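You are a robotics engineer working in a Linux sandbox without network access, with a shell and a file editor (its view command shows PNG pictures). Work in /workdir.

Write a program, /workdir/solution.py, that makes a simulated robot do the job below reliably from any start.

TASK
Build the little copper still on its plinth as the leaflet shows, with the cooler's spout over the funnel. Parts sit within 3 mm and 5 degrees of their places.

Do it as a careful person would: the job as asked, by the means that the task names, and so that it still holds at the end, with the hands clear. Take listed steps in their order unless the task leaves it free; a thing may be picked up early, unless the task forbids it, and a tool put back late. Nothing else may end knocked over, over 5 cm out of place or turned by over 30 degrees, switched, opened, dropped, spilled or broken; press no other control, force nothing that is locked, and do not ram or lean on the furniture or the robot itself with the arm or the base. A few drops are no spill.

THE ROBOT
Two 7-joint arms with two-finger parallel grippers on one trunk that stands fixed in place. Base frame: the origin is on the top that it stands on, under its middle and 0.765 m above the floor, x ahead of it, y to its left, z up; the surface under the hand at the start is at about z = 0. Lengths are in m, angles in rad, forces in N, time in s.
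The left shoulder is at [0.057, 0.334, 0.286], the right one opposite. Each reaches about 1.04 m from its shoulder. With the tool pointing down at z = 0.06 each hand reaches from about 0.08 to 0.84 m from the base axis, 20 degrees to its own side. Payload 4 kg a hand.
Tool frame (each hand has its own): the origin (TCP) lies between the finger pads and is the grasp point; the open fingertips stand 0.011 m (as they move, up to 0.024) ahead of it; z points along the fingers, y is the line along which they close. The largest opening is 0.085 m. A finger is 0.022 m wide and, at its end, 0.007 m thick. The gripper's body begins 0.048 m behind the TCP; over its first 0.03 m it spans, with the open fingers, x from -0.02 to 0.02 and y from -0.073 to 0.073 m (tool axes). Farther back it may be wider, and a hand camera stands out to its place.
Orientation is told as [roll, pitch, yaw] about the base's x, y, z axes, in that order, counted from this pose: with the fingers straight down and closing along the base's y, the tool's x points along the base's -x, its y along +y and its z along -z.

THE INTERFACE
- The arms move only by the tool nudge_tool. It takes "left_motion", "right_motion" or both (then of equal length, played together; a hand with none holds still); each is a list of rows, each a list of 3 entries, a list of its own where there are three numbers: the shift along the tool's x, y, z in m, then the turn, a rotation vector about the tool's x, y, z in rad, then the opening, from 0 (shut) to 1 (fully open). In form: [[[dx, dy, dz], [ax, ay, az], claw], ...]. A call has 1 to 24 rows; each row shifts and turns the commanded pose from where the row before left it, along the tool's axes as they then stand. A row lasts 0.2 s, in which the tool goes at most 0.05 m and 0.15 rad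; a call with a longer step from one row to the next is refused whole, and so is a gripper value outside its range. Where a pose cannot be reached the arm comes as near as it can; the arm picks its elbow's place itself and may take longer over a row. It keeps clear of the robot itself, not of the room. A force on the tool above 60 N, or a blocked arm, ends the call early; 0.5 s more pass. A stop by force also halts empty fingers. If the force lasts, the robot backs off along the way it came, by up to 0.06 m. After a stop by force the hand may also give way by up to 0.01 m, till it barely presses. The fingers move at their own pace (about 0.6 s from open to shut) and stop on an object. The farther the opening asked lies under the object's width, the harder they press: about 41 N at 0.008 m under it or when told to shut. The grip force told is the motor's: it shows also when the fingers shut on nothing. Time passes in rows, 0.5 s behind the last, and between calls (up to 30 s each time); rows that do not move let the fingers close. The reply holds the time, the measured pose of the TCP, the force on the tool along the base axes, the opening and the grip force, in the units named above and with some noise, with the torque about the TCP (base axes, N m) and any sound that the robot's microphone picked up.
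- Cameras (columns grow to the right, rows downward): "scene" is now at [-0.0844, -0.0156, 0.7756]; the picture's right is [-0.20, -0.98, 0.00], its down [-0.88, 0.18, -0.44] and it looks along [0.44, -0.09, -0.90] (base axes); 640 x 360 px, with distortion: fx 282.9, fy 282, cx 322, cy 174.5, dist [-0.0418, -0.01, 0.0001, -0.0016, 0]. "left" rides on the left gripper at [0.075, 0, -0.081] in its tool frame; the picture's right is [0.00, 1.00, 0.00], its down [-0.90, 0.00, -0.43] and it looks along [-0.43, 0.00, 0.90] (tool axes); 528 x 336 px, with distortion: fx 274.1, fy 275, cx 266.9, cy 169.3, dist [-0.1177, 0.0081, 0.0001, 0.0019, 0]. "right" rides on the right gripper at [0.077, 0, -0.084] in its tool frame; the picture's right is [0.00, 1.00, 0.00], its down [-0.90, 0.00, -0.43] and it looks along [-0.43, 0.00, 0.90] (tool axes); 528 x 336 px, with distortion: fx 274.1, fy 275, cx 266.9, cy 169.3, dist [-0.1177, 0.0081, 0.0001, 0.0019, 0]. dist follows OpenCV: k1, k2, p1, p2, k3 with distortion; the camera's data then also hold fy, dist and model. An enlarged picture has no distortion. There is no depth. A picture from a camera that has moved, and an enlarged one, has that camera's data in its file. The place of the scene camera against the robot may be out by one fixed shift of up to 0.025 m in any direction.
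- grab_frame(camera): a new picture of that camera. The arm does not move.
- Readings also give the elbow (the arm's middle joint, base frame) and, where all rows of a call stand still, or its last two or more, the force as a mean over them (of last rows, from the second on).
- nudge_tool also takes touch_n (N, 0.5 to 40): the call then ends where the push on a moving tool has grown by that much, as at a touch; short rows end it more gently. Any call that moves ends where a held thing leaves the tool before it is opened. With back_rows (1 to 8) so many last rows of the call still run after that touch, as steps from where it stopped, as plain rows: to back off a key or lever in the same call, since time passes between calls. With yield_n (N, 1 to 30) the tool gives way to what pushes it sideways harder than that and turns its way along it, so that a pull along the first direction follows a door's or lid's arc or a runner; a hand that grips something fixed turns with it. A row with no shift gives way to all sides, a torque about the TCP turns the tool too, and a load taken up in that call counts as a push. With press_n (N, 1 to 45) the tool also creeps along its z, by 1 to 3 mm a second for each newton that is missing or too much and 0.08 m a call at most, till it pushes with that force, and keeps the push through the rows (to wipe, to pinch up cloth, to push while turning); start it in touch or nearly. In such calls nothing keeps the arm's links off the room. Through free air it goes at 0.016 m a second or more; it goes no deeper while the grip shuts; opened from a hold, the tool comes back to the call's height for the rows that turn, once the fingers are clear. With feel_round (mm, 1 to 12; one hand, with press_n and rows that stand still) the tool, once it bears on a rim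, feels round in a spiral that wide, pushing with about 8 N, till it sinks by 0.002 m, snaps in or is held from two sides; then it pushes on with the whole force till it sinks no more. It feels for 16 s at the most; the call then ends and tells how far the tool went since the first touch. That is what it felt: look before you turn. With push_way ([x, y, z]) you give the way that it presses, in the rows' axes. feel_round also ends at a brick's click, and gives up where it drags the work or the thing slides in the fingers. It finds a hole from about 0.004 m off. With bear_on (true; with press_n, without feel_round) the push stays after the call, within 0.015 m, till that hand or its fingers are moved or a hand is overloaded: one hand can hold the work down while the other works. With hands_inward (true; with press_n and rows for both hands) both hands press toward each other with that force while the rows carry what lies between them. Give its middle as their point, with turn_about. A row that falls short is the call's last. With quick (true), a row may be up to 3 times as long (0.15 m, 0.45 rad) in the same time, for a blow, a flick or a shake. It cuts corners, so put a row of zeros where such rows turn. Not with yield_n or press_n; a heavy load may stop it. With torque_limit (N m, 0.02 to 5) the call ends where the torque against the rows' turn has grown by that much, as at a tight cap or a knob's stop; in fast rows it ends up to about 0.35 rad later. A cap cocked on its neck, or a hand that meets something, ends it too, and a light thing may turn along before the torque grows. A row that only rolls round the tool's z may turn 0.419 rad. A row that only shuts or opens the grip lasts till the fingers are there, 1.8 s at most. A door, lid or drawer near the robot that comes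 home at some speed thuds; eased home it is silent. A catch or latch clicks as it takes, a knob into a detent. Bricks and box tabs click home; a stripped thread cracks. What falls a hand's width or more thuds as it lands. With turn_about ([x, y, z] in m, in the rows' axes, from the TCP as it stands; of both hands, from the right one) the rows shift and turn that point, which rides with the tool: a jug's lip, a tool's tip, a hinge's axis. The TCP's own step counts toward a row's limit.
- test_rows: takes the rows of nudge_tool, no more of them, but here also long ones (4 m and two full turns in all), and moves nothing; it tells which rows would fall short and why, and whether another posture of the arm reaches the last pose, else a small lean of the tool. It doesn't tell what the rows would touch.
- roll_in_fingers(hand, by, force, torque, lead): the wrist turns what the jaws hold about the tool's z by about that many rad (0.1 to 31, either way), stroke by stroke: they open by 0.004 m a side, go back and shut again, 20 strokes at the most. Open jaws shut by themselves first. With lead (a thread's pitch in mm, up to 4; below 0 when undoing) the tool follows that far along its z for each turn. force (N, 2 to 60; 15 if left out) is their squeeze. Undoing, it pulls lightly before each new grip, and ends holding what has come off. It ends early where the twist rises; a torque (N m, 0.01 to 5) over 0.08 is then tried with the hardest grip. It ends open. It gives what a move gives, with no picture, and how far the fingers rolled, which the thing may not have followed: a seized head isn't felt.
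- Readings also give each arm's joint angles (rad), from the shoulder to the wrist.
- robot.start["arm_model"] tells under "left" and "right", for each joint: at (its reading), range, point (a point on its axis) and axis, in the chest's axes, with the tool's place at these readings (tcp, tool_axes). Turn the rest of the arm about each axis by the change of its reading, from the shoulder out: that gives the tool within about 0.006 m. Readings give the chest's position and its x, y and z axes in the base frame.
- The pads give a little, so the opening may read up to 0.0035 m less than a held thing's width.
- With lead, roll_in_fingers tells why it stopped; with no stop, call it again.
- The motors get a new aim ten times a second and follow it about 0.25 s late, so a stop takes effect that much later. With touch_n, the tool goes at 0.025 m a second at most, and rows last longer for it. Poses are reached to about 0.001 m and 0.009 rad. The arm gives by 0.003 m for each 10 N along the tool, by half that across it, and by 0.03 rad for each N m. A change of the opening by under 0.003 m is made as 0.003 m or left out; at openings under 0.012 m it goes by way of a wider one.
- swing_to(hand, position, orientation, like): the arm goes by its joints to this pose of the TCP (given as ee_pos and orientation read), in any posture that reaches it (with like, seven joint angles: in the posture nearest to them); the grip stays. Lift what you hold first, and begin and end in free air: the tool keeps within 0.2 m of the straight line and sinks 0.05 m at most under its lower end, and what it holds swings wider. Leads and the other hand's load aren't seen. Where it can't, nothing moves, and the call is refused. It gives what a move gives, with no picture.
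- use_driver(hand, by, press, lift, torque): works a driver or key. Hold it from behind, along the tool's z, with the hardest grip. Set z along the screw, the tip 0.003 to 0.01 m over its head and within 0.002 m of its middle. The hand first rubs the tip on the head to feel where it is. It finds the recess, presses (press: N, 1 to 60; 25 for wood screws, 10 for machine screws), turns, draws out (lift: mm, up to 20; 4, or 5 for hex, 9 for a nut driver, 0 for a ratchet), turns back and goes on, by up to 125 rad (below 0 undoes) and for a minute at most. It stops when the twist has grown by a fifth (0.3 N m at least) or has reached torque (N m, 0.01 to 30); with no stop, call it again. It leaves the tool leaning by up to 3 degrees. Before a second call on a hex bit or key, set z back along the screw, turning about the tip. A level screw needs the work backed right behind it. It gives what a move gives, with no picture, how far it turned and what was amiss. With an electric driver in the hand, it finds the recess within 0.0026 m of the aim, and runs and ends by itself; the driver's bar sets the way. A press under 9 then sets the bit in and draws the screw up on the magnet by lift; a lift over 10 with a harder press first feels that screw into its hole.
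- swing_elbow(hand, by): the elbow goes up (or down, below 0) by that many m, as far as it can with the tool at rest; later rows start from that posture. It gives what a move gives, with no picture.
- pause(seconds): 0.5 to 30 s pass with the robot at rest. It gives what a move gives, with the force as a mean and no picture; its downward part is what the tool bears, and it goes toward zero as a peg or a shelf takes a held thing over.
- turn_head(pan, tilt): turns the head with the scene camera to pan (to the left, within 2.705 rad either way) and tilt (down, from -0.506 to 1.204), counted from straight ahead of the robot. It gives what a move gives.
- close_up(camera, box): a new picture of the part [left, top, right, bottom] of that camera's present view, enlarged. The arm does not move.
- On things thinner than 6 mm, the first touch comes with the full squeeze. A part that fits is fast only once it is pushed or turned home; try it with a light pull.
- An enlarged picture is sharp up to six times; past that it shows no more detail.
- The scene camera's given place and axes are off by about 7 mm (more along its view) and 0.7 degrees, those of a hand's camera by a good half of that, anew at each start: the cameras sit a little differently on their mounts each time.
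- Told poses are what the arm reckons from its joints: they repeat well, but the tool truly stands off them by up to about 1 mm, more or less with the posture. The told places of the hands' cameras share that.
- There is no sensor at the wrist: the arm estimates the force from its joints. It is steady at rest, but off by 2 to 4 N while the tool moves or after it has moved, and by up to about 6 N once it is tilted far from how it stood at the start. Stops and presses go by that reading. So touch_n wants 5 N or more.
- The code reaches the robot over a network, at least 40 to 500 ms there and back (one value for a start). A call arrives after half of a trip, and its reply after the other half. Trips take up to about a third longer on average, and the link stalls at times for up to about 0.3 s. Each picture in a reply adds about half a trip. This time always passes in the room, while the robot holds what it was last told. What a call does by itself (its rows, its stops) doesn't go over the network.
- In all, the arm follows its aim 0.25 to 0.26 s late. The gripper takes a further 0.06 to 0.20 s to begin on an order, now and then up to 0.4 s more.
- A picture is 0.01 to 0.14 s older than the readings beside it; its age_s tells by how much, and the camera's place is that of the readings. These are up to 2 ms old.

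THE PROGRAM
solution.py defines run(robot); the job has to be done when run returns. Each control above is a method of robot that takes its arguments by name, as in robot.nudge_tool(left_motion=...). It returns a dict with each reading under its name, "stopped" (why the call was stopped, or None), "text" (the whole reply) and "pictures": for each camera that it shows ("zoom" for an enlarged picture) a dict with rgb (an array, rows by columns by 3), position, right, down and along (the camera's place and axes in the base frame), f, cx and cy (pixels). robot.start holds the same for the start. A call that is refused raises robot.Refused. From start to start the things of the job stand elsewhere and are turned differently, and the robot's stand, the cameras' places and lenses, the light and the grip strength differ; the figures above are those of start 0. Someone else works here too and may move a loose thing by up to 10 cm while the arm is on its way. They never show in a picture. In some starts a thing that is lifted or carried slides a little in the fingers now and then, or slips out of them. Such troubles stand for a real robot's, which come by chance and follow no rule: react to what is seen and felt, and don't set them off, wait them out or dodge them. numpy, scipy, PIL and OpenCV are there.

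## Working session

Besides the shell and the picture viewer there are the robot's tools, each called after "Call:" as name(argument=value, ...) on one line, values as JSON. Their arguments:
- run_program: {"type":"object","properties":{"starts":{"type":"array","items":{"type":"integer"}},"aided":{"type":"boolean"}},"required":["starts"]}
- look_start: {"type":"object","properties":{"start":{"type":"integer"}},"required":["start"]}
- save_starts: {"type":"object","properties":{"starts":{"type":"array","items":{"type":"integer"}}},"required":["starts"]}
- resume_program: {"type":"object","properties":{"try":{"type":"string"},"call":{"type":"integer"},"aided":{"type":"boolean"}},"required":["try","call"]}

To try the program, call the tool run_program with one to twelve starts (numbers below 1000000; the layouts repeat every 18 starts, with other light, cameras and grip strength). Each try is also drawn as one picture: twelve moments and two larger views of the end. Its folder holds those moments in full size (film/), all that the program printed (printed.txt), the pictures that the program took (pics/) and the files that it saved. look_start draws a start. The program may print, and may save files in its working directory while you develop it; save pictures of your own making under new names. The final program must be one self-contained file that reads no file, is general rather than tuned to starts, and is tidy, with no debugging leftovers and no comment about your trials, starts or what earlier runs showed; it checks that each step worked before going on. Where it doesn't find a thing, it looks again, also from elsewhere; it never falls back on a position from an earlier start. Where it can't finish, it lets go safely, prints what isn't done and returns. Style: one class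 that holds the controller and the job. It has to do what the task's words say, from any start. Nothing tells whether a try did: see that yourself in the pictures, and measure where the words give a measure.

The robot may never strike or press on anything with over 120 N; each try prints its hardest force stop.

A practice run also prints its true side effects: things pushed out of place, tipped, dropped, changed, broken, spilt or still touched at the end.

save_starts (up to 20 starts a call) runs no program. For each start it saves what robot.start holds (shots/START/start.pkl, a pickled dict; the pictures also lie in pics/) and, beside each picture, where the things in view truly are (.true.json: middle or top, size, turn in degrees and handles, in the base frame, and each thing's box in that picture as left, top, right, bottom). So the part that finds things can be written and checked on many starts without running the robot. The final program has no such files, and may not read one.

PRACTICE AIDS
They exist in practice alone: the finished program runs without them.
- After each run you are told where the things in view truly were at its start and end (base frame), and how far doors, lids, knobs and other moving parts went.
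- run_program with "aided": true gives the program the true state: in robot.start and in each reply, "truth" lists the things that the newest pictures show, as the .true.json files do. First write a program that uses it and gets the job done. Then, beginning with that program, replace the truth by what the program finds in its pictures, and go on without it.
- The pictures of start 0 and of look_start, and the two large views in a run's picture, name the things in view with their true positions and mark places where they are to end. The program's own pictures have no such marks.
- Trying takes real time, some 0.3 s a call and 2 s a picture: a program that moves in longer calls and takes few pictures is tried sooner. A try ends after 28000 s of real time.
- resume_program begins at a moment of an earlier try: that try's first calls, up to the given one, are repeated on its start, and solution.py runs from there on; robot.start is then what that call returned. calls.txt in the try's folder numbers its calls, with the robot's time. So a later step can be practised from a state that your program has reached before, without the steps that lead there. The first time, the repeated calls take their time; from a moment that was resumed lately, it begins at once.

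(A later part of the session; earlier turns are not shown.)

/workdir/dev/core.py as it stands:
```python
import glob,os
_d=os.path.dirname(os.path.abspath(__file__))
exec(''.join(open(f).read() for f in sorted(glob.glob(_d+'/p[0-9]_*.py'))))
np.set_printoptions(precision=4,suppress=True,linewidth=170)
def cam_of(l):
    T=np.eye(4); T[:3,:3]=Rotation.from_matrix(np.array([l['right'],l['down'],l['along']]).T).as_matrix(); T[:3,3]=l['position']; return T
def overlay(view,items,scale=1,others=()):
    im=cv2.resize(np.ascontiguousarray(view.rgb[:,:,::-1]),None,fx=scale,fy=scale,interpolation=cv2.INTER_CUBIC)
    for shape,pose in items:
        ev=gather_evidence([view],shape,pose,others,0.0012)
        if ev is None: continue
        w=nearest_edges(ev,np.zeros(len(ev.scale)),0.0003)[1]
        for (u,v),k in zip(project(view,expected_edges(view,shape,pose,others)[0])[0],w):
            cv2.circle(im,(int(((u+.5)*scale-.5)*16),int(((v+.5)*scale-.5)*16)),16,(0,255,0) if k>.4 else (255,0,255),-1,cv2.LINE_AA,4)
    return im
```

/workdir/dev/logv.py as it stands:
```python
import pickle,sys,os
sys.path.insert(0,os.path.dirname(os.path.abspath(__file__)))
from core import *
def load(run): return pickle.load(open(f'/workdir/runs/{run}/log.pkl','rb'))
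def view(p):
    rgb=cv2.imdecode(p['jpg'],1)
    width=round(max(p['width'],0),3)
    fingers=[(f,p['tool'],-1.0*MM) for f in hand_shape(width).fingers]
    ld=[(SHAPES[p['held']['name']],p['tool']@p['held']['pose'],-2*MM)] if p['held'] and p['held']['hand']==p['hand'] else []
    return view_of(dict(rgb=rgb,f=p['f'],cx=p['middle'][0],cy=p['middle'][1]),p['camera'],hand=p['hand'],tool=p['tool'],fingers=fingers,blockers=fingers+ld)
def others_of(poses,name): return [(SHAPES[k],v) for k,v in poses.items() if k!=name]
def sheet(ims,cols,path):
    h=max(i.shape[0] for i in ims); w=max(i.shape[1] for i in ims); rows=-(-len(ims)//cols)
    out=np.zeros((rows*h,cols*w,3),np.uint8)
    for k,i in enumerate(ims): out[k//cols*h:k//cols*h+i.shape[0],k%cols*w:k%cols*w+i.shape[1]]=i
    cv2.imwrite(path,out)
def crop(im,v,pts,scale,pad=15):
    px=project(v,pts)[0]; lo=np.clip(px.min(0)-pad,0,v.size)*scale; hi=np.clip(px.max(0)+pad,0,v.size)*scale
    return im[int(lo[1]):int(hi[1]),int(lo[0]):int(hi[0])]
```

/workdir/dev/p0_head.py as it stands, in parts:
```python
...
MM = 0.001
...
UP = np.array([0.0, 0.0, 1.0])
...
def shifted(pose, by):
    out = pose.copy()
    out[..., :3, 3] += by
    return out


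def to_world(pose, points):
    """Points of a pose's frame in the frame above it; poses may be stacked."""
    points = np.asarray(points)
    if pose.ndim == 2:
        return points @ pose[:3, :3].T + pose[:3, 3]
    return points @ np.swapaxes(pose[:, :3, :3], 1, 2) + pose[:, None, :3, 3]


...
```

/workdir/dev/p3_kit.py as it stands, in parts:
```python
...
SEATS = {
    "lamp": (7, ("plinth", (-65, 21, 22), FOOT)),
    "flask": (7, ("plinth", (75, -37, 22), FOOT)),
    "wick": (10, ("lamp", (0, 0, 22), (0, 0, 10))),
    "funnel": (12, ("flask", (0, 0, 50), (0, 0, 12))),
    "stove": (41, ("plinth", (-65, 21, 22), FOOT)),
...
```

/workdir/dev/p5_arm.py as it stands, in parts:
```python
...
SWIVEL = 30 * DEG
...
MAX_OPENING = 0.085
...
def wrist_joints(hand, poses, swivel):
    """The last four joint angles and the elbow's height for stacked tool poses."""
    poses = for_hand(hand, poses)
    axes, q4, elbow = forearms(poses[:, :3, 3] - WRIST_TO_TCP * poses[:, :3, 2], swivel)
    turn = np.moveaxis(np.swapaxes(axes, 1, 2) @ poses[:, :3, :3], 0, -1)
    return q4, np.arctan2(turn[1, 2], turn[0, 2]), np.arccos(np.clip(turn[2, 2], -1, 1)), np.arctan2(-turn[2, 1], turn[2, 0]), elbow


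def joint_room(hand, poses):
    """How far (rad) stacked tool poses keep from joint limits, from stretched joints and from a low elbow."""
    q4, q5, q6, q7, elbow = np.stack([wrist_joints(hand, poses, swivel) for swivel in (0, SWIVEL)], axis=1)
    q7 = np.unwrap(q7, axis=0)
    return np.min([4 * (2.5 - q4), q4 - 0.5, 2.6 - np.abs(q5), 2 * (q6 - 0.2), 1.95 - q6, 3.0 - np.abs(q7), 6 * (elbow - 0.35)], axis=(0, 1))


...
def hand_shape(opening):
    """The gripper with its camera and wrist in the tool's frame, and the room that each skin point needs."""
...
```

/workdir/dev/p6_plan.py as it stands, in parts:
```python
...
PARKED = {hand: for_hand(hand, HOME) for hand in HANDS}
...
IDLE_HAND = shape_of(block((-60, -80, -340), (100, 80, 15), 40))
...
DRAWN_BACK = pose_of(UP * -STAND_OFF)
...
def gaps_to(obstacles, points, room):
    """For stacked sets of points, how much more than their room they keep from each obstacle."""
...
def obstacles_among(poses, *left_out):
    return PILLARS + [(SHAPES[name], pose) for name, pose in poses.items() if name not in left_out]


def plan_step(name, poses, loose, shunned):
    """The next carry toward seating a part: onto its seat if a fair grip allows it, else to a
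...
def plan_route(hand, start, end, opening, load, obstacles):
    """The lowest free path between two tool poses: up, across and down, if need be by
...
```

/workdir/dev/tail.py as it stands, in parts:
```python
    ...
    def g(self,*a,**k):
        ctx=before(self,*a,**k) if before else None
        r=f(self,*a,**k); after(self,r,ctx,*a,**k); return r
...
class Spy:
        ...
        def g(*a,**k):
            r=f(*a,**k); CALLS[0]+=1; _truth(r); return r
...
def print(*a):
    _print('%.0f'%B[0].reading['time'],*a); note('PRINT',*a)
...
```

Call:
run_program(starts=[3,5,12,6,7,8,13,14,15,16,17], aided=true)

```text
start 3: the program ran to its end; ended at 972 s after 493 calls; force stops 0; side effects: none; picture: runs/019_start3/film.png
truly, at the start (base frame, m): copper still plinth middle [0.275, -0.046, 0.015], turned -91.0 degrees; spirit lamp middle [0.218, 0.126, 0.019], turned -145.0 degrees; wick holder middle [0.194, 0.213, 0.023], turned 149.0 degrees; still stove middle [0.202, 0.357, 0.033], turned -142.0 degrees; still boiler middle [0.449, 0.297, 0.046], turned 10.0 degrees; still seal ring middle [0.297, 0.307, 0.013], turned -91.0 degrees; still column middle [0.297, 0.159, 0.031], turned -91.0 degrees; lavender basket middle [0.367, 0.191, 0.034], turned -96.0 degrees; still head middle [0.237, -0.241, 0.038], turned 68.0 degrees; lavender water flask middle [0.121, -0.24, 0.018], turned -87.0 degrees; tiny enamel funnel middle [0.189, -0.319, 0.023], turned -91.0 degrees; cooler pedestal middle [0.205, -0.475, 0.022], turned -9.0 degrees; little cooler tub middle [0.352, -0.314, 0.042], turned -3.0 degrees; cooling coil middle [0.271, -0.322, 0.045], turned -91.0 degrees; swan neck pipe middle [0.414, -0.329, 0.051], turned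 -91.0 degrees; still thermometer middle [0.172, 0.271, 0.02], turned -57.0 degrees
truly, at the end (base frame, m): copper still plinth middle [0.275, -0.046, 0.015], turned -91.0 degrees; spirit lamp middle [0.299, 0.019, 0.033], turned -148.0 degrees; still stove middle [0.299, 0.018, 0.049], turned -127.0 degrees; still boiler middle [0.299, 0.018, 0.106], turned 9.0 degrees; still seal ring middle [0.3, 0.018, 0.13], turned -92.0 degrees; still column middle [0.299, 0.017, 0.157], turned -92.0 degrees; lavender basket middle [0.299, 0.016, 0.169], turned -97.0 degrees; still head middle [0.3, 0.017, 0.203], turned 67.0 degrees; lavender water flask middle [0.238, -0.121, 0.047], turned 156.0 degrees; tiny enamel funnel middle [0.238, -0.12, 0.075], turned -95.0 degrees; cooler pedestal middle [0.296, -0.122, 0.062], turned -177.0 degrees; little cooler tub middle [0.28, -0.122, 0.129], turned -91.0 degrees; cooling coil middle [0.297, -0.123, 0.143], turned -92.0 degrees; swan neck pipe middle [0.299, -0.052, 0.212], turned -92.0 degrees; still thermometer middle [0.301, 0.018, 0.251], turned 15.0 degrees
972 The still is built.
built 15 sim 972 real 2251

start 5: the simulator could not run this start; take another

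start 12: the program ran to its end; ended at 950 s after 346 calls; force stops 0; side effects: none; picture: runs/019_start12/film.png
truly, at the start (base frame, m): copper still plinth middle [0.268, 0.015, 0.015], turned -87.0 degrees; spirit lamp middle [0.205, 0.21, 0.019], turned -91.0 degrees; wick holder middle [0.137, 0.311, 0.012], turned -46.0 degrees; still stove middle [0.179, 0.381, 0.033], turned -156.0 degrees; still boiler middle [0.466, 0.341, 0.043], turned -63.0 degrees; still seal ring middle [0.297, 0.357, 0.013], turned -91.0 degrees; still column middle [0.297, 0.209, 0.031], turned -91.0 degrees; lavender basket middle [0.395, 0.215, 0.034], turned -91.0 degrees; still head middle [0.31, -0.188, 0.038], turned 53.0 degrees; lavender water flask middle [0.171, -0.171, 0.033], turned -69.0 degrees; tiny enamel funnel middle [0.374, -0.271, 0.023], turned 176.0 degrees; cooler pedestal middle [0.202, -0.298, 0.048], turned -80.0 degrees; little cooler tub middle [0.314, -0.353, 0.042], turned -76.0 degrees; cooling coil middle [0.271, -0.272, 0.045], turned -91.0 degrees; swan neck pipe middle [0.414, -0.279, 0.051], turned -91.0 degrees; still thermometer middle [0.32, 0.273, 0.02], turned -144.0 degrees
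truly, at the end (base frame, m): copper still plinth middle [0.268, 0.015, 0.015], turned -87.0 degrees; spirit lamp middle [0.286, 0.082, 0.033], turned -94.0 degrees; wick holder middle [0.186, 0.219, 0.02], turned -51.0 degrees; still stove middle [0.612, 0.317, 0.027], turned -143.0 degrees; still boiler middle [0.466, 0.341, 0.043], turned -63.0 degrees; still seal ring middle [0.297, 0.357, 0.013], turned -91.0 degrees; still column middle [0.297, 0.209, 0.031], turned -91.0 degrees; lavender basket middle [0.395, 0.215, 0.034], turned -91.0 degrees; still head middle [0.31, -0.188, 0.038], turned 53.0 degrees; lavender water flask middle [0.236, -0.062, 0.047], turned -65.0 degrees; tiny enamel funnel middle [0.374, -0.271, 0.023], turned 176.0 degrees; cooler pedestal middle [0.202, -0.298, 0.048], turned -80.0 degrees; little cooler tub middle [0.314, -0.353, 0.042], turned -76.0 degrees; cooling coil middle [0.271, -0.272, 0.045], turned -91.0 degrees; swan neck pipe middle [0.414, -0.279, 0.051], turned -91.0 degrees; still thermometer middle [0.32, 0.273, 0.02], turned -144.0 degrees
317 the wick slipped out of the fingers
422 the right hand finds no free way
525 the right hand finds no free way
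622 the right hand finds no free way
724 the right hand finds no free way
830 the right hand finds no free way
926 the right hand finds no free way
950 Not built in: wick, funnel, stove, pedestal, boiler, tub, seal, coil, column, basket, head, pipe, thermometer
built 2 sim 950 real 1971

start 6: the program ran to its end; ended at 1120 s after 476 calls; force stops 0; side effects: none; picture: runs/019_start6/film.png
truly, at the start (base frame, m): copper still plinth middle [0.275, 0.004, 0.015], turned -91.0 degrees; spirit lamp middle [0.281, 0.401, 0.017], turned -58.0 degrees; wick holder middle [0.193, 0.261, 0.023], turned -161.0 degrees; still stove middle [0.208, 0.359, 0.035], turned -91.0 degrees; still boiler middle [0.412, 0.409, 0.042], turned -151.0 degrees; still seal ring middle [0.4, 0.175, 0.013], turned 164.0 degrees; still column middle [0.297, 0.209, 0.031], turned -91.0 degrees; lavender basket middle [0.441, 0.257, 0.034], turned 102.0 degrees; still head middle [0.328, -0.195, 0.038], turned -94.0 degrees; lavender water flask middle [0.163, -0.171, 0.033], turned 38.0 degrees; tiny enamel funnel middle [0.33, -0.26, 0.023], turned -176.0 degrees; cooler pedestal middle [0.184, -0.332, 0.048], turned -94.0 degrees; little cooler tub middle [0.29, -0.374, 0.042], turned 63.0 degrees; cooling coil middle [0.232, -0.197, 0.045], turned 106.0 degrees; swan neck pipe middle [0.407, -0.275, 0.051], turned -94.0 degrees; still thermometer middle [0.344, 0.267, 0.02], turned -20.0 degrees
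truly, at the end (base frame, m): copper still plinth middle [0.275, 0.004, 0.015], turned -91.0 degrees; spirit lamp middle [0.299, 0.069, 0.033], turned -91.0 degrees; still stove middle [0.299, 0.068, 0.049], turned -92.0 degrees; still boiler middle [0.299, 0.068, 0.106], turned -150.0 degrees; still seal ring middle [0.299, 0.067, 0.13], turned 162.0 degrees; still column middle [0.299, 0.068, 0.157], turned -93.0 degrees; lavender basket middle [0.299, 0.067, 0.169], turned 101.0 degrees; still head middle [0.3, 0.068, 0.203], turned -95.0 degrees; lavender water flask middle [0.237, -0.07, 0.047], turned 37.0 degrees; tiny enamel funnel middle [0.238, -0.07, 0.075], turned -177.0 degrees; cooler pedestal middle [0.296, -0.072, 0.062], turned -95.0 degrees; little cooler tub middle [0.279, -0.072, 0.128], turned -91.0 degrees; cooling coil middle [0.295, -0.072, 0.143], turned -92.0 degrees; swan neck pipe middle [0.298, -0.002, 0.212], turned -92.0 degrees; still thermometer middle [0.301, 0.068, 0.251], turned 68.0 degrees
1120 The still is built.
built 15 sim 1120 real 2309

start 7: the simulator could not run this start; take another

start 8: the simulator could not run this start; take another

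start 13: the program ran to its end; ended at 1218 s after 537 calls; force stops 0; side effects: none; picture: runs/019_start13/film.png
truly, at the start (base frame, m): copper still plinth middle [0.275, 0.054, 0.015], turned -91.0 degrees; spirit lamp middle [0.232, 0.226, 0.019], turned 98.0 degrees; wick holder middle [0.211, 0.284, 0.023], turned -5.0 degrees; still stove middle [0.163, 0.437, 0.031], turned 134.0 degrees; still boiler middle [0.425, 0.39, 0.046], turned 107.0 degrees; still seal ring middle [0.297, 0.45, 0.011], turned 107.0 degrees; still column middle [0.297, 0.259, 0.031], turned -91.0 degrees; lavender basket middle [0.392, 0.233, 0.034], turned -5.0 degrees; still head middle [0.326, -0.147, 0.038], turned -89.0 degrees; lavender water flask middle [0.246, -0.119, 0.033], turned -36.0 degrees; tiny enamel funnel middle [0.159, -0.211, 0.023], turned 172.0 degrees; cooler pedestal middle [0.174, -0.315, 0.048], turned 120.0 degrees; little cooler tub middle [0.292, -0.318, 0.042], turned 106.0 degrees; cooling coil middle [0.27, -0.218, 0.045], turned -89.0 degrees; swan neck pipe middle [0.413, -0.219, 0.051], turned -89.0 degrees; still thermometer middle [0.254, 0.35, 0.02], turned 137.0 degrees
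truly, at the end (base frame, m): copper still plinth middle [0.275, 0.054, 0.015], turned -91.0 degrees; still stove middle [0.298, 0.118, 0.049], turned 149.0 degrees; still boiler middle [0.298, 0.117, 0.106], turned 106.0 degrees; still seal ring middle [0.298, 0.117, 0.13], turned 75.0 degrees; still column middle [0.298, 0.117, 0.157], turned -92.0 degrees; lavender basket middle [0.297, 0.116, 0.169], turned -6.0 degrees; still head middle [0.298, 0.116, 0.203], turned -91.0 degrees; lavender water flask middle [0.237, -0.021, 0.047], turned -38.0 degrees; tiny enamel funnel middle [0.236, -0.021, 0.075], turned 171.0 degrees; cooler pedestal middle [0.295, -0.022, 0.062], turned 119.0 degrees; little cooler tub middle [0.279, -0.022, 0.128], turned -90.0 degrees; cooling coil middle [0.295, -0.023, 0.143], turned -90.0 degrees; swan neck pipe middle [0.296, 0.046, 0.212], turned -91.0 degrees; still thermometer middle [0.298, 0.116, 0.251], turned -135.0 degrees
311 the fingers did not close on the wick as they should
1218 The still is built.
built 15 sim 1218 real 2429

start 14: the simulator could not run this start; take another

start 15: the program did not end by itself; ended at 123 s after 52 calls; force stops 0; side effects: none; picture: runs/019_start15/film.png
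truly, at the start (base frame, m): copper still plinth middle [0.327, 0.001, 0.015], turned -105.0 degrees; spirit lamp middle [0.205, 0.21, 0.019], turned -91.0 degrees; wick holder middle [0.201, 0.281, 0.023], turned -91.0 degrees; still stove middle [0.208, 0.411, 0.032], turned -178.0 degrees; still boiler middle [0.411, 0.36, 0.046], turned 66.0 degrees; still seal ring middle [0.298, 0.357, 0.013], turned -91.0 degrees; still column middle [0.297, 0.209, 0.031], turned -91.0 degrees; lavender basket middle [0.393, 0.196, 0.034], turned -125.0 degrees; still head middle [0.353, -0.256, 0.038], turned -16.0 degrees; lavender water flask middle [0.237, -0.202, 0.033], turned 103.0 degrees; tiny enamel funnel middle [0.159, -0.187, 0.015], turned -132.0 degrees; cooler pedestal middle [0.209, -0.378, 0.048], turned 103.0 degrees; little cooler tub middle [0.32, -0.371, 0.042], turned 174.0 degrees; cooling coil middle [0.271, -0.272, 0.045], turned -91.0 degrees; swan neck pipe middle [0.414, -0.279, 0.051], turned -91.0 degrees; still thermometer middle [0.276, 0.282, 0.02], turned -91.0 degrees
truly, at the end (base frame, m): copper still plinth middle [0.327, 0.001, 0.015], turned -105.0 degrees; spirit lamp middle [0.205, 0.21, 0.019], turned -91.0 degrees; wick holder middle [0.201, 0.281, 0.023], turned -91.0 degrees; still stove middle [0.208, 0.411, 0.032], turned -178.0 degrees; still boiler middle [0.411, 0.36, 0.046], turned 66.0 degrees; still seal ring middle [0.298, 0.357, 0.013], turned -91.0 degrees; still column middle [0.297, 0.209, 0.031], turned -91.0 degrees; lavender basket middle [0.393, 0.196, 0.034], turned -125.0 degrees; still head middle [0.353, -0.256, 0.038], turned -16.0 degrees; lavender water flask middle [0.237, -0.202, 0.033], turned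 103.0 degrees; tiny enamel funnel middle [0.159, -0.187, 0.015], turned -132.0 degrees; cooler pedestal middle [0.209, -0.378, 0.048], turned 103.0 degrees; little cooler tub middle [0.32, -0.371, 0.042], turned 174.0 degrees; cooling coil middle [0.271, -0.272, 0.045], turned -91.0 degrees; swan neck pipe middle [0.414, -0.279, 0.051], turned -91.0 degrees; still thermometer middle [0.276, 0.282, 0.02], turned -91.0 degrees

start 16: the program ran to its end; ended at 958 s after 476 calls; force stops 0; side effects: none; picture: runs/019_start16/film.png
truly, at the start (base frame, m): copper still plinth middle [0.279, 0.009, 0.015], turned -97.0 degrees; spirit lamp middle [0.223, 0.226, 0.019], turned -93.0 degrees; wick holder middle [0.195, 0.277, 0.023], turned -90.0 degrees; still stove middle [0.202, 0.344, 0.035], turned -46.0 degrees; still boiler middle [0.426, 0.378, 0.046], turned -63.0 degrees; still seal ring middle [0.314, 0.399, 0.013], turned 170.0 degrees; still column middle [0.313, 0.203, 0.031], turned 38.0 degrees; lavender basket middle [0.413, 0.226, 0.034], turned -93.0 degrees; still head middle [0.331, -0.204, 0.038], turned -91.0 degrees; lavender water flask middle [0.22, -0.18, 0.033], turned -58.0 degrees; tiny enamel funnel middle [0.204, -0.248, 0.023], turned 109.0 degrees; cooler pedestal middle [0.175, -0.381, 0.048], turned 164.0 degrees; little cooler tub middle [0.277, -0.392, 0.042], turned 23.0 degrees; cooling coil middle [0.271, -0.272, 0.045], turned -91.0 degrees; swan neck pipe middle [0.414, -0.279, 0.051], turned -91.0 degrees; still thermometer middle [0.317, 0.304, 0.02], turned 78.0 degrees
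truly, at the end (base frame, m): copper still plinth middle [0.279, 0.009, 0.015], turned -97.0 degrees; still stove middle [0.309, 0.072, 0.049], turned -54.0 degrees; still boiler middle [0.309, 0.072, 0.106], turned -70.0 degrees; still seal ring middle [0.309, 0.072, 0.13], turned 158.0 degrees; still column middle [0.309, 0.073, 0.157], turned 32.0 degrees; lavender basket middle [0.31, 0.073, 0.169], turned -99.0 degrees; still head middle [0.309, 0.073, 0.203], turned -98.0 degrees; lavender water flask middle [0.234, -0.061, 0.047], turned -64.0 degrees; tiny enamel funnel middle [0.234, -0.06, 0.075], turned 102.0 degrees; cooler pedestal middle [0.292, -0.067, 0.062], turned 156.0 degrees; little cooler tub middle [0.276, -0.065, 0.129], turned -97.0 degrees; cooling coil middle [0.293, -0.066, 0.143], turned -97.0 degrees; swan neck pipe middle [0.3, 0.004, 0.212], turned -97.0 degrees; still thermometer middle [0.308, 0.074, 0.251], turned 131.0 degrees
958 The still is built.
built 15 sim 958 real 2165

start 17: the program ran to its end; ended at 1610 s after 654 calls; force stops 0; side effects: none; picture: runs/019_start17/film.png
truly, at the start (base frame, m): copper still plinth middle [0.275, 0.054, 0.015], turned -91.0 degrees; spirit lamp middle [0.299, 0.318, 0.019], turned -89.0 degrees; wick holder middle [0.204, 0.337, 0.023], turned -91.0 degrees; still stove middle [0.158, 0.405, 0.032], turned 89.0 degrees; still boiler middle [0.428, 0.379, 0.046], turned 138.0 degrees; still seal ring middle [0.301, 0.413, 0.013], turned -91.0 degrees; still column middle [0.292, 0.242, 0.031], turned 142.0 degrees; lavender basket middle [0.405, 0.244, 0.034], turned -128.0 degrees; still head middle [0.158, -0.127, 0.035], turned 114.0 degrees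; lavender water flask middle [0.256, -0.125, 0.033], turned 76.0 degrees; tiny enamel funnel middle [0.189, -0.219, 0.023], turned -91.0 degrees; cooler pedestal middle [0.17, -0.286, 0.048], turned 157.0 degrees; little cooler tub middle [0.324, -0.372, 0.036], turned 34.0 degrees; cooling coil middle [0.303, -0.222, 0.045], turned 164.0 degrees; swan neck pipe middle [0.414, -0.229, 0.051], turned -91.0 degrees; still thermometer middle [0.247, 0.339, 0.02], turned 73.0 degrees
truly, at the end (base frame, m): copper still plinth middle [0.275, 0.054, 0.015], turned -91.0 degrees; still stove middle [0.299, 0.118, 0.049], turned 118.0 degrees; still boiler middle [0.3, 0.118, 0.106], turned 137.0 degrees; still seal ring middle [0.3, 0.117, 0.13], turned -94.0 degrees; still column middle [0.3, 0.118, 0.157], turned 141.0 degrees; lavender basket middle [0.3, 0.117, 0.169], turned -126.0 degrees; still head middle [0.3, 0.118, 0.203], turned 101.0 degrees; lavender water flask middle [0.238, -0.021, 0.047], turned 74.0 degrees; tiny enamel funnel middle [0.238, -0.022, 0.075], turned -88.0 degrees; cooler pedestal middle [0.295, -0.022, 0.062], turned 156.0 degrees; little cooler tub middle [0.279, -0.022, 0.128], turned -91.0 degrees; cooling coil middle [0.295, -0.022, 0.143], turned -90.0 degrees; swan neck pipe middle [0.298, 0.049, 0.212], turned -92.0 degrees; still thermometer middle [0.301, 0.12, 0.251], turned 150.0 degrees
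751 the coil slipped out of the fingers
1057 the basket slipped out of the fingers
1201 the basket slipped out of the fingers
1610 The still is built.
built 15 sim 1610 real 2851
```

```bash
cd /workdir; ls runs | tail -12; cat runs/019_start15/printed.txt | tail -5; tail -3 runs/019_start15/calls.txt | cut -c1-200; ls runs/019_start15; free -m; cat /sys/fs/cgroup/memory.max /sys/fs/cgroup/memory.peak /sys/fs/cgroup/memory.events 2>/dev/null; df -h /workdir | tail -1; du -sh runs
```

```text
018_start9
019_start12
019_start13
019_start14
019_start15
019_start16
019_start17
019_start3
019_start5
019_start6
019_start7
019_start8
50 118.6 s close_up
51 122.2 s nudge_tool
52 122.5 s close_up
calls.txt
film
film.png
pics
printed.txt
solution.py
               total        used        free      shared  buff/cache   available
Mem:            3984         287        3790          13          61        3697
Swap:              0           0           0
/dev/vda        252G  3.5G   78G   5% /
2.1G	runs
```

```bash
cd /workdir && grep -E "PLAN|PRINT|LOWER|IDENT" runs/019_start12/log.txt | cut -c1-190 | sed -n 6,16p;  grep -B12 -m1 "PRINT" runs/019_start12/log.txt | cut -c1-200; echo; grep -B7 -m2 "PRINT" runs/019_start12/log.txt | tail -8 | cut -c1-200
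```

```text
 217.5 c103 PLAN stove left cost 1.1 w 58 open 74 lean 31>30 goal [611.78 316.97  -0.04] real 1157
 273.6 c123  LOWER stove above 0.1 lateral [ 0.71 -0.15] F [-1.5  0.1  1. ] truth d [ 0.52 -0.18 -0.49] tilt 0 yaw -143.0
 278.4 c126 PLAN wick right cost 17.9 w 24 open 40 lean 30>47 goal [ 545.32 -358.21   21.92] real 1229
 316.7 c140 PRINT the wick slipped out of the fingers
 422.4 c178 IDENT 1 -> {} real 1385
 422.4 c178 IDENT 1 -> {'wick': ([0.197, 0.219, 0.03], 0.59)} real 1392
 422.4 c178 PLAN wick right cost 13.2 w 24 open 40 lean 29>104 goal [ 527.81 -340.71   12.  ] real 1397
 422.4 c178 PRINT the right hand finds no free way
 525.0 c213 IDENT 0 -> {} real 1509
 525.0 c213 PLAN wick right cost 13.2 w 24 open 40 lean 29>104 goal [ 527.81 -340.71   12.  ] real 1514
 525.0 c213 PRINT the right hand finds no free way
 298.7 c130   look r #36 f 212
 298.7 c130  unmoved 
 298.7 c131   look r #37 f 581
 298.7 c131  loose wick sup 0.85 n 144 [0.56 0.28 0.01] [-0.28  1.78  0.36] tilt 133.6 truth d [ 0.86  0.44 -0.26] tilt 134 yaw -46.0
 302.4 c133   move r 1  ok z 81.1 err [-0.41 -0.02 -0.22] [-1.79 -2.12  3.86] F [-2.8 -2.1  1.3] w 39.7/0 q [1.1, 1.3, -0.3, 0.5, -0.3, 1.6, -1.3]
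 305.2 c134   move r 1 touch ok z 40.0 err [ 0.23  0.3  -0.38] [-1.79 -2.12  3.86] F [-2.  -1.   0.8] w 39.7/0 q [1.1, 1.3, -0.3, 0.7, -0.3, 1.4, -1.3]
 307.4 c135   move r 1 touch ok z 30.4 err [0.09 0.33 0.26] [-1.79 -2.12  3.86] F [-2.6 -0.1  1. ] w 39.7/0 q [1.1, 1.3, -0.3, 0.7, -0.3, 1.4, -1.3]
 308.9 c136   move r 2  ok z 30.9 err [0.49 0.53 0.76] [-0.95 -2.23 -4.66] F [-1.8 -1.3  2. ] w 23.7/19 q [1.1, 1.3, -0.3, 0.7, -0.3, 1.4, -1.3]
 310.6 c137   move r 1  ok z 46.7 err [ 0.09 -0.07  0.56] [-0.38 -4.33 -6.17] F [-2.8 -0.8  0.9] w 23.7/20 q [1.1, 1.3, -0.3, 0.7, -0.3, 1.4, -1.3]
 312.2 c138   move r 1  ok z 89.8 err [-0.61 -0.27 -0.34] [0.86 4.58 0.83] F [-2.7 -0.1  1.1] w 23.7/19 q [1.1, 1.2, -0.3, 0.7, -0.3, 1.5, -1.3]
 312.2 c139   look r #38 f 572
 312.2 c139  held wick sup 0.76 n 129 [-0.97 -0.04 -0.37] [0.01 0.38 0.  ] truth d [2.63 0.73 0.02] tilt 134 yaw -46.0
 316.7 c140 PRINT the wick slipped out of the fingers

 416.6 c176   look r #53 f 370
 422.4 c177   move r 19  ok z 200.3 err [-0.41  0.31  0.26] [-3.08  3.68 -3.13] F [-2.7  0.1  0.1] w 85.1/0 q [0.3, 0.7, -1.3, 1.9, 1.0, 1.1, 1.8]
 422.4 c178   look r #54 f 370
 422.4 c178  standing wick sup 0.23 n 250 [-3.17  0.65 -0.  ] [0.01 0.   0.  ] truth d [  97.42 -136.32   28.46] tilt 135 yaw -51.0
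 422.4 c178 IDENT 1 -> {} real 1385
 422.4 c178 IDENT 1 -> {'wick': ([0.197, 0.219, 0.03], 0.59)} real 1392
 422.4 c178 PLAN wick right cost 13.2 w 24 open 40 lean 29>104 goal [ 527.81 -340.71   12.  ] real 1397
 422.4 c178 PRINT the right hand finds no free way
```

```bash
cd /workdir && export OMP_NUM_THREADS=1 OPENBLAS_NUM_THREADS=1 && for s in 12 3 6 13 16 17; do echo -n "s$s: "; grep -E "move . 2  ok" runs/019_start$s/log.txt | grep -oE "move .|w [0-9.]+/[0-9]+" | paste - - | grep -v "/0$" | awk '{printf "%s%s ",$2,$4}' | cut -c1-200; echo; done; cat > /tmp/r.py <<'EOF'
import sys; sys.path.insert(0,'/workdir/dev')
from logv import *
from collections import defaultdict
import resource
print('rss',resource.getrusage(0).ru_maxrss//1024)
L=load('019_start12'); poses=L['poses']; start=L['pics'][54]['tool']; print(L['pics'][54]['hand'])
loose=[n for n in SEATS if n not in ('lamp','flask')]
pl=plan_step('wick',poses,loose,defaultdict(list)); hand=pl.hand
print('rss',resource.getrusage(0).ru_maxrss//1024)
end=poses['wick']@pl.grip@DRAWN_BACK
sh=hand_shape(MAX_OPENING); room=np.maximum(sh.room,8*MM)
obs2=obstacles_among(poses)+[(IDLE_HAND,PARKED['left'])]; names=['pil']*3+list(poses)+['idle']
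print(pl.cost,hand,end)
for w in (MAX_OPENING,pl.opening):
  sh=hand_shape(w); room=np.maximum(sh.room,8*MM)
  for h in np.arange(0,0.2,0.04):
    Q=shifted(end,UP*h)[None]; g=gaps_to(obs2,to_world(Q,sh.skin),room)[:,0]
    print('w %.3f z %.2f room %.2f gap %.1f %s q'%(w,Q[0,2,3],joint_room(hand,Q)[0],g.min()*1000,names[g.argmin()]),np.round(np.ravel(wrist_joints(hand,Q,SWIVEL/2)),2))
  print(plan_route(hand,start,end,w,np.zeros((0,3)),obs2) is not None)
EOF
python /tmp/r.py
```

```text
s12: r40.0/20 r35.5/20 l57.9/20 r23.7/19 

s3: r39.6/28 l35.6/27 l35.6/27 r23.7/27 l32.0/27 l58.0/27 r51.6/27 l45.6/28 r57.6/27 r56.0/27 r19.6/22 l53.6/27 l12.0/19 r19.2/22 r12.0/20 r25.6/25 

s6: l40.0/30 l35.8/30 r23.7/30 r32.0/30 l57.6/30 r51.5/30 l46.1/30 r57.9/31 l56.0/30 r19.5/30 l53.8/30 l11.5/27 r19.2/35 r12.2/29 l25.6/30 

s13: r39.6/34 l35.6/34 r23.9/35 l31.6/22 l58.0/35 r51.7/35 l46.1/35 r57.5/34 l56.0/34 r19.2/26 l54.0/34 l11.6/24 r19.6/26 r12.0/26 l25.6/35 

s16: r39.2/27 r35.3/27 r23.8/27 l31.3/27 l58.0/27 r51.5/27 l46.1/27 r57.6/28 l55.4/27 r19.1/21 l54.0/28 l11.5/17 r19.1/22 r11.9/21 l25.6/27 

s17: l39.6/28 l36.1/28 r23.5/24 l31.2/27 l58.1/31 l51.7/24 l46.0/32 r57.6/31 l56.1/24 r19.6/32 r19.6/32 l53.9/31 l12.1/29 l12.1/28 l12.1/27 r19.6/32 r12.1/31 l25.5/27 

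rss 192
right
rss 207
13.155410022878819 right [[ 0.8772  0.0516  0.4774  0.1436]
 [ 0.0227 -0.9976  0.0661  0.2131]
 [ 0.4796 -0.0471 -0.8762  0.0981]
 [ 0.      0.      0.      1.    ]]
w 0.085 z 0.10 room 0.62 gap -9.6 pil q [ 1.54  0.91  1.07 -2.26  0.58]
w 0.085 z 0.14 room 0.65 gap -9.6 pil q [ 1.51  0.86  1.13 -2.19  0.59]
w 0.085 z 0.18 room 0.59 gap -9.6 pil q [ 1.46  0.82  1.21 -2.12  0.61]
w 0.085 z 0.22 room 0.52 gap -9.6 pil q [ 1.41  0.78  1.28 -2.05  0.62]
w 0.085 z 0.26 room 0.44 gap -9.6 pil q [ 1.34  0.76  1.37 -1.98  0.63]
False
w 0.040 z 0.10 room 0.62 gap 0.2 pil q [ 1.54  0.91  1.07 -2.26  0.58]
w 0.040 z 0.14 room 0.65 gap 0.2 pil q [ 1.51  0.86  1.13 -2.19  0.59]
w 0.040 z 0.18 room 0.59 gap 0.2 pil q [ 1.46  0.82  1.21 -2.12  0.61]
w 0.040 z 0.22 room 0.52 gap 0.2 pil q [ 1.41  0.78  1.28 -2.05  0.62]
w 0.040 z 0.26 room 0.44 gap 0.2 pil q [ 1.34  0.76  1.37 -1.98  0.63]
True
```

```bash
cd /workdir && grep -A22 "PLAN basket" runs/019_start3/log.txt | grep -oE "w [0-9.]+/[0-9]+" | tr '\n' ' '; echo; grep -E "PLAN|PRINT|LOWER|IDENT" runs/019_start17/log.txt | cut -c1-150 | sed -n '20,44p'; echo; grep -B9 -m1 "PRINT" runs/019_start13/log.txt | cut -c1-200; grep "PLAN wick" runs/019_start13/log.txt
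```

```text
w 27.9/0 w 27.9/0 w 27.9/0 w 27.9/0 w 12.0/19 w 12.0/19 w 12.0/18 w 12.0/19 w 12.0/18 w 12.0/18 w 12.0/18 w 12.0/19 
 710.0 c304 PLAN coil right cost 0.3 w 19 open 35 lean 0>0 goal [296.55 -21.53 106.04] real 1769
 751.0 c316 PRINT the coil slipped out of the fingers
 859.7 c355 IDENT 1 -> {} real 1921
 859.7 c355 IDENT 1 -> {'coil': ([0.293, -0.237, 0.007], 0.41)} real 1935
 920.2 c366 PLAN coil right cost 0.3 w 19 open 35 lean 0>0 goal [296.69 -20.86 106.  ] real 1993
 966.7 c387  LOWER coil above -0.2 lateral [-0.15  0.05] F [ 0.2 -0.6  1.8] truth d [-0.35 -0.6   0.11] tilt 0 yaw -90.0
 981.4 c394 PLAN column left cost 0.5 w 54 open 70 lean 15>15 goal [300.48 118.25 134.49] real 2070
1029.8 c417  LOWER column above -0.0 lateral [-0.2   0.31] F [ 0.2 -1.2  0.9] truth d [0.18 1.16 0.47] tilt 0 yaw 141.0
1035.2 c421 PLAN basket left cost 0.8 w 12 open 28 lean 0>0 goal [301.12 117.78 143.  ] real 2147
1056.7 c431 PRINT the basket slipped out of the fingers
1161.9 c468 IDENT 1 -> {} real 2275
1161.9 c468 IDENT 1 -> {'basket': ([0.396, 0.246, 0.008], 0.63)} real 2282
1161.9 c468 PLAN basket left cost 0.8 w 12 open 28 lean 0>0 goal [301.34 117.7  143.01] real 2284
1201.2 c479 PRINT the basket slipped out of the fingers
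1310.3 c516 IDENT 1 -> {} real 2428
1310.3 c516 IDENT 1 -> {'basket': ([0.393, 0.251, 0.008], 0.62)} real 2434
1310.3 c516 PLAN basket left cost 0.8 w 12 open 28 lean 0>0 goal [301.17 117.61 143.05] real 2436
1370.9 c539  LOWER basket above 0.3 lateral [-0.14 -0.52] F [-0.1 -1.2  1.5] truth d [ 0.57  0.98 -0.12] tilt 0 yaw -125.0
1376.1 c543 PLAN head right cost 0.4 w 19 open 35 lean 9>15 goal [300.67 117.82 173.55] real 2519
1428.5 c567  LOWER head above -0.1 lateral [-0.74  0.23] F [-1.5  0.6  2.3] truth d [-1.09  0.07 -0.05] tilt 0 yaw 101.0
1433.8 c571 PLAN pipe right cost 0.2 w 11 open 27 lean 6>6 goal [298.75  48.17 169.22] real 2601
1490.6 c599  LOWER pipe above 35.5 lateral [-0.02 -0.36] F [ 0.6  0.6 -0.9] truth d [ 1.88  1.45 -0.25] tilt 5 yaw -91.0
1513.8 c614  LOWER pipe above 0.5 lateral [0.13 0.2 ] F [-1.  -0.1  4.2] truth d [ 1.67 -0.21 -0.28] tilt 1 yaw -92.0
1519.0 c618 PLAN thermometer left cost 1.0 w 26 open 42 lean 15>15 goal [300.97 119.3  239.22] real 2740
1575.7 c643  LOWER thermometer above 0.0 lateral [0.36 0.09] F [ 0.6 -3.6  0.7] truth d [ 0.14 -0.67 -0.16] tilt 1 yaw 150.0

 297.6 c115  unmoved stove 0.78/74, column 0.76/405, thermometer 0.93/86
 297.6 c116   look r #34 f 581
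 297.6 c116  loose wick sup 0.77 n 124 [-0.5   0.78  0.  ] [-0. -0.  0.] tilt 0.0 truth d [-0.26  0.16 -0.5 ] tilt 0 yaw -5.0
 300.8 c118   move r 1  ok z 103.9 err [ 0.66 -0.66 -0.17] [-2.7  -2.39  1.12] F [-0.7 -0.5  0.7] w 39.6/0 q [1.2, 1.0, -0.3, 1.0, 0.3, 1.2, -0.2]
 303.9 c119   move r 1 touch ok z 56.0 err [ 0.46  0.04 -0.07] [-2.7  -2.39  1.12] F [-1.5  0.6  0.7] w 39.6/0 q [1.2, 1.0, -0.3, 1.0, 0.3, 1.1, -0.2]
 305.9 c120   move r 1 touch ok z 44.4 err [-0.24  0.04  0.33] [-2.7  -2.39  1.12] F [-0.9  0.7  0.7] w 39.6/0 q [1.2, 1.0, -0.3, 1.1, 0.3, 1.1, -0.2]
 307.2 c121   move r 2  ok z 44.8 err [-0.04  0.44  0.73] [7.28 0.13 1.13] F [-0.7  1.1  0.3] w 15.5/0 q [1.2, 1.0, -0.3, 1.1, 0.3, 1.1, -0.2]
 308.7 c122   move r 2  ok z 44.4 err [-0.04  0.24  0.33] [7.28 0.13 1.13] F [-1.   1.   0.3] w 39.6/0 q [1.2, 1.0, -0.3, 1.1, 0.3, 1.1, -0.2]
 311.0 c123   move r 1  ok z 114.1 err [-0.84  0.17 -0.11] [-0.54 -2.04  0.79] F [-0.5  0.1  1.4] w 39.6/0 q [1.2, 1.0, -0.3, 1.0, 0.3, 1.2, -0.2]
 311.0 c123 PRINT the fingers did not close on the wick as they should
 274.4 c110 PLAN wick right cost 2.9 w 24 open 40 lean 0>0 goal [298.41 117.98  33.96] real 1189
 423.0 c163 PLAN wick right cost 3.7 w 24 open 33 lean 3>0 goal [298.48 118.    33.95] real 1356
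```

```bash
cd /workdir && grep -B16 -A12 -m1 "LOWER pipe" runs/019_start17/log.txt | cut -c1-215 | grep -v look; echo; grep -h "SHORT" runs/01[89]_*/log.txt | grep -v "touch SHORT" | cut -c1-230 | head
```

```text
1470.5 c588  held pipe sup 0.63 n 222 [-0.04  0.05 -0.02] [ 0.07 -0.06 -0.07] truth d [ 2.22 -1.8   0.16] tilt 3 yaw -92.0
1475.0 c589   move r 5  ok z 290.0 err [-0.25  0.22 -0.24] [-2.54 -3.69 -3.  ] F [-1.2 -0.8  1.7] w 12.1/31 q [0.4, 0.7, -1.2, 1.4, 0.7, 1.6, -0.1]
1476.7 c590   move r 1  ok z 290.7 err [-0.34  0.12  0.46] [-0.34  1.21 -1.31] F [-0.5  0.1  1.4] w 12.1/31 q [0.3, 0.6, -1.3, 1.5, 0.6, 1.5, -0.0]
1479.1 c592   move r 1  ok z 289.8 err [ 0.45  0.02 -0.44] [-2.25  3.29 -2.44] F [0.1 1.  0.1] w 12.1/30 q [0.4, 0.7, -1.2, 1.4, 0.7, 1.6, -0.1]
1479.1 c593  standing head sup 0.44 n 207 [0.26 0.22 0.  ] [0.02 0.   0.  ] truth d [0.93 0.29 0.04] tilt 0 yaw 101.0
1479.1 c593  standing coil sup 0.54 n 83 [ 0.14  0.13 -0.  ] [-0.01  0.02  0.  ] truth d [0.21 0.98 0.25] tilt 0 yaw -90.0
1479.1 c593  held pipe sup 0.57 n 221 [-0.11 -0.02 -0.06] [-0.05 -0.13  0.04] truth d [ 1.72 -1.13  1.17] tilt 3 yaw -92.0
1481.6 c594   move r 1  ok z 280.9 err [ 0.18 -0.16  0.72] [-2.67  0.42 -2.16] F [0.5 1.4 0.3] w 12.1/30 q [0.4, 0.7, -1.3, 1.4, 0.7, 1.6, -0.1]
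1483.1 c595   move r 1 touch ok z 272.5 err [-0.02 -0.06  1.32] [-2.67  0.42 -2.16] F [1.  1.6 4.2] w 12.1/31 q [0.4, 0.7, -1.2, 1.4, 0.7, 1.5, -0.1]
1485.2 c596   move r 1 touch ok z 263.9 err [0.28 0.64 0.72] [-2.67  0.42 -2.16] F [ 0.6 -0.2  4.3] w 11.7/30 q [0.4, 0.7, -1.2, 1.4, 0.7, 1.5, -0.1]
1486.7 c597   move r 1 touch ok z 263.9 err [0.38 1.14 4.72] [ 2.25 -1.78 -4.04] F [ 1.1 -1.1 11.6] w 11.7/30 q [0.4, 0.7, -1.2, 1.4, 0.7, 1.5, -0.1]
1488.7 c598   move r 1 touch SHORT stopped in row 4 (right hand): the force on the tool changed by as much as  z 263.2 err [-0.02  0.54 12.02] [ 9.07 -6.06 -2.83] F [-0.4 -1.1  0.4] w 11.7/30 q [0.4, 0.7, -1.2, 1.5,
1490.6 c599   move r 1  ok z 292.7 err [-0.24 -1.03  2.52] [-0.52 -4.17  6.32] F [ 0.6  0.6 -0.9] w 11.7/30 q [0.4, 0.7, -1.2, 1.4, 0.7, 1.6, -0.1]
1490.6 c599  LOWER pipe above 35.5 lateral [-0.02 -0.36] F [ 0.6  0.6 -0.9] truth d [ 1.88  1.45 -0.25] tilt 5 yaw -91.0
1492.4 c600   move r 1  ok z 291.1 err [ 0.63 -0.26  0.92] [0.37 1.3  4.79] F [-1.1  0.6 -0.4] w 11.7/30 q [0.2, 0.6, -1.3, 1.5, 0.6, 1.5, -0.0]
1495.2 c602   move r 1  ok z 289.7 err [ 0.28  0.64 -0.48] [-0.59  2.33  4.73] F [-0.2 -2.3 -0.2] w 11.7/30 q [0.4, 0.7, -1.2, 1.4, 0.7, 1.6, -0.1]
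1495.2 c603  standing head sup 0.44 n 208 [-0.5  0.7  0. ] [-0.01 -0.01  0.  ] truth d [0.44 0.98 0.04] tilt 0 yaw 101.0
1495.2 c603  standing coil sup 0.58 n 94 [-0.36 -0.53  0.  ] [-0.02  0.04  0.  ] truth d [-0.15  0.45  0.25] tilt 0 yaw -90.0
1495.2 c603  held pipe sup 0.59 n 183 [-2.31 -0.31  0.01] [ 0.46 -5.21 -0.23] truth d [ 2.38 -0.09 -0.75] tilt 6 yaw -91.0
1495.2 c604  held pipe sup 0.61 n 176 [-0.12  0.04 -0.03] [ 0.06 -0.2  -0.04] truth d [ 2.4  -0.21 -0.81] tilt 6 yaw -91.0
1499.5 c605   move r 5  ok z 290.5 err [-0.39 -0.12 -0.23] [ 3.74 -1.78 -2.42] F [0.4 0.7 0.5] w 11.7/30 q [0.3, 0.6, -1.3, 1.5, 0.6, 1.4, -0.1]
1501.0 c606   move r 1  ok z 290.8 err [ 0.25 -0.42  0.07] [ 5.74 -1.86 -1.42] F [ 0.2 -1.3  0.2] w 11.7/30 q [0.1, 0.6, -1.4, 1.6, 0.6, 1.4, -0.0]

 766.1 c331   move r 21  SHORT None z 356.9 err [14.9  9.7 -3.1] [ -3.44  -4.14 -54.01] F [-1.7  0.5 -2. ] w 85.2/0 q [-3.1, -0.4, -1.5, 1.6, -0.4, 1.6, 2.1]
```

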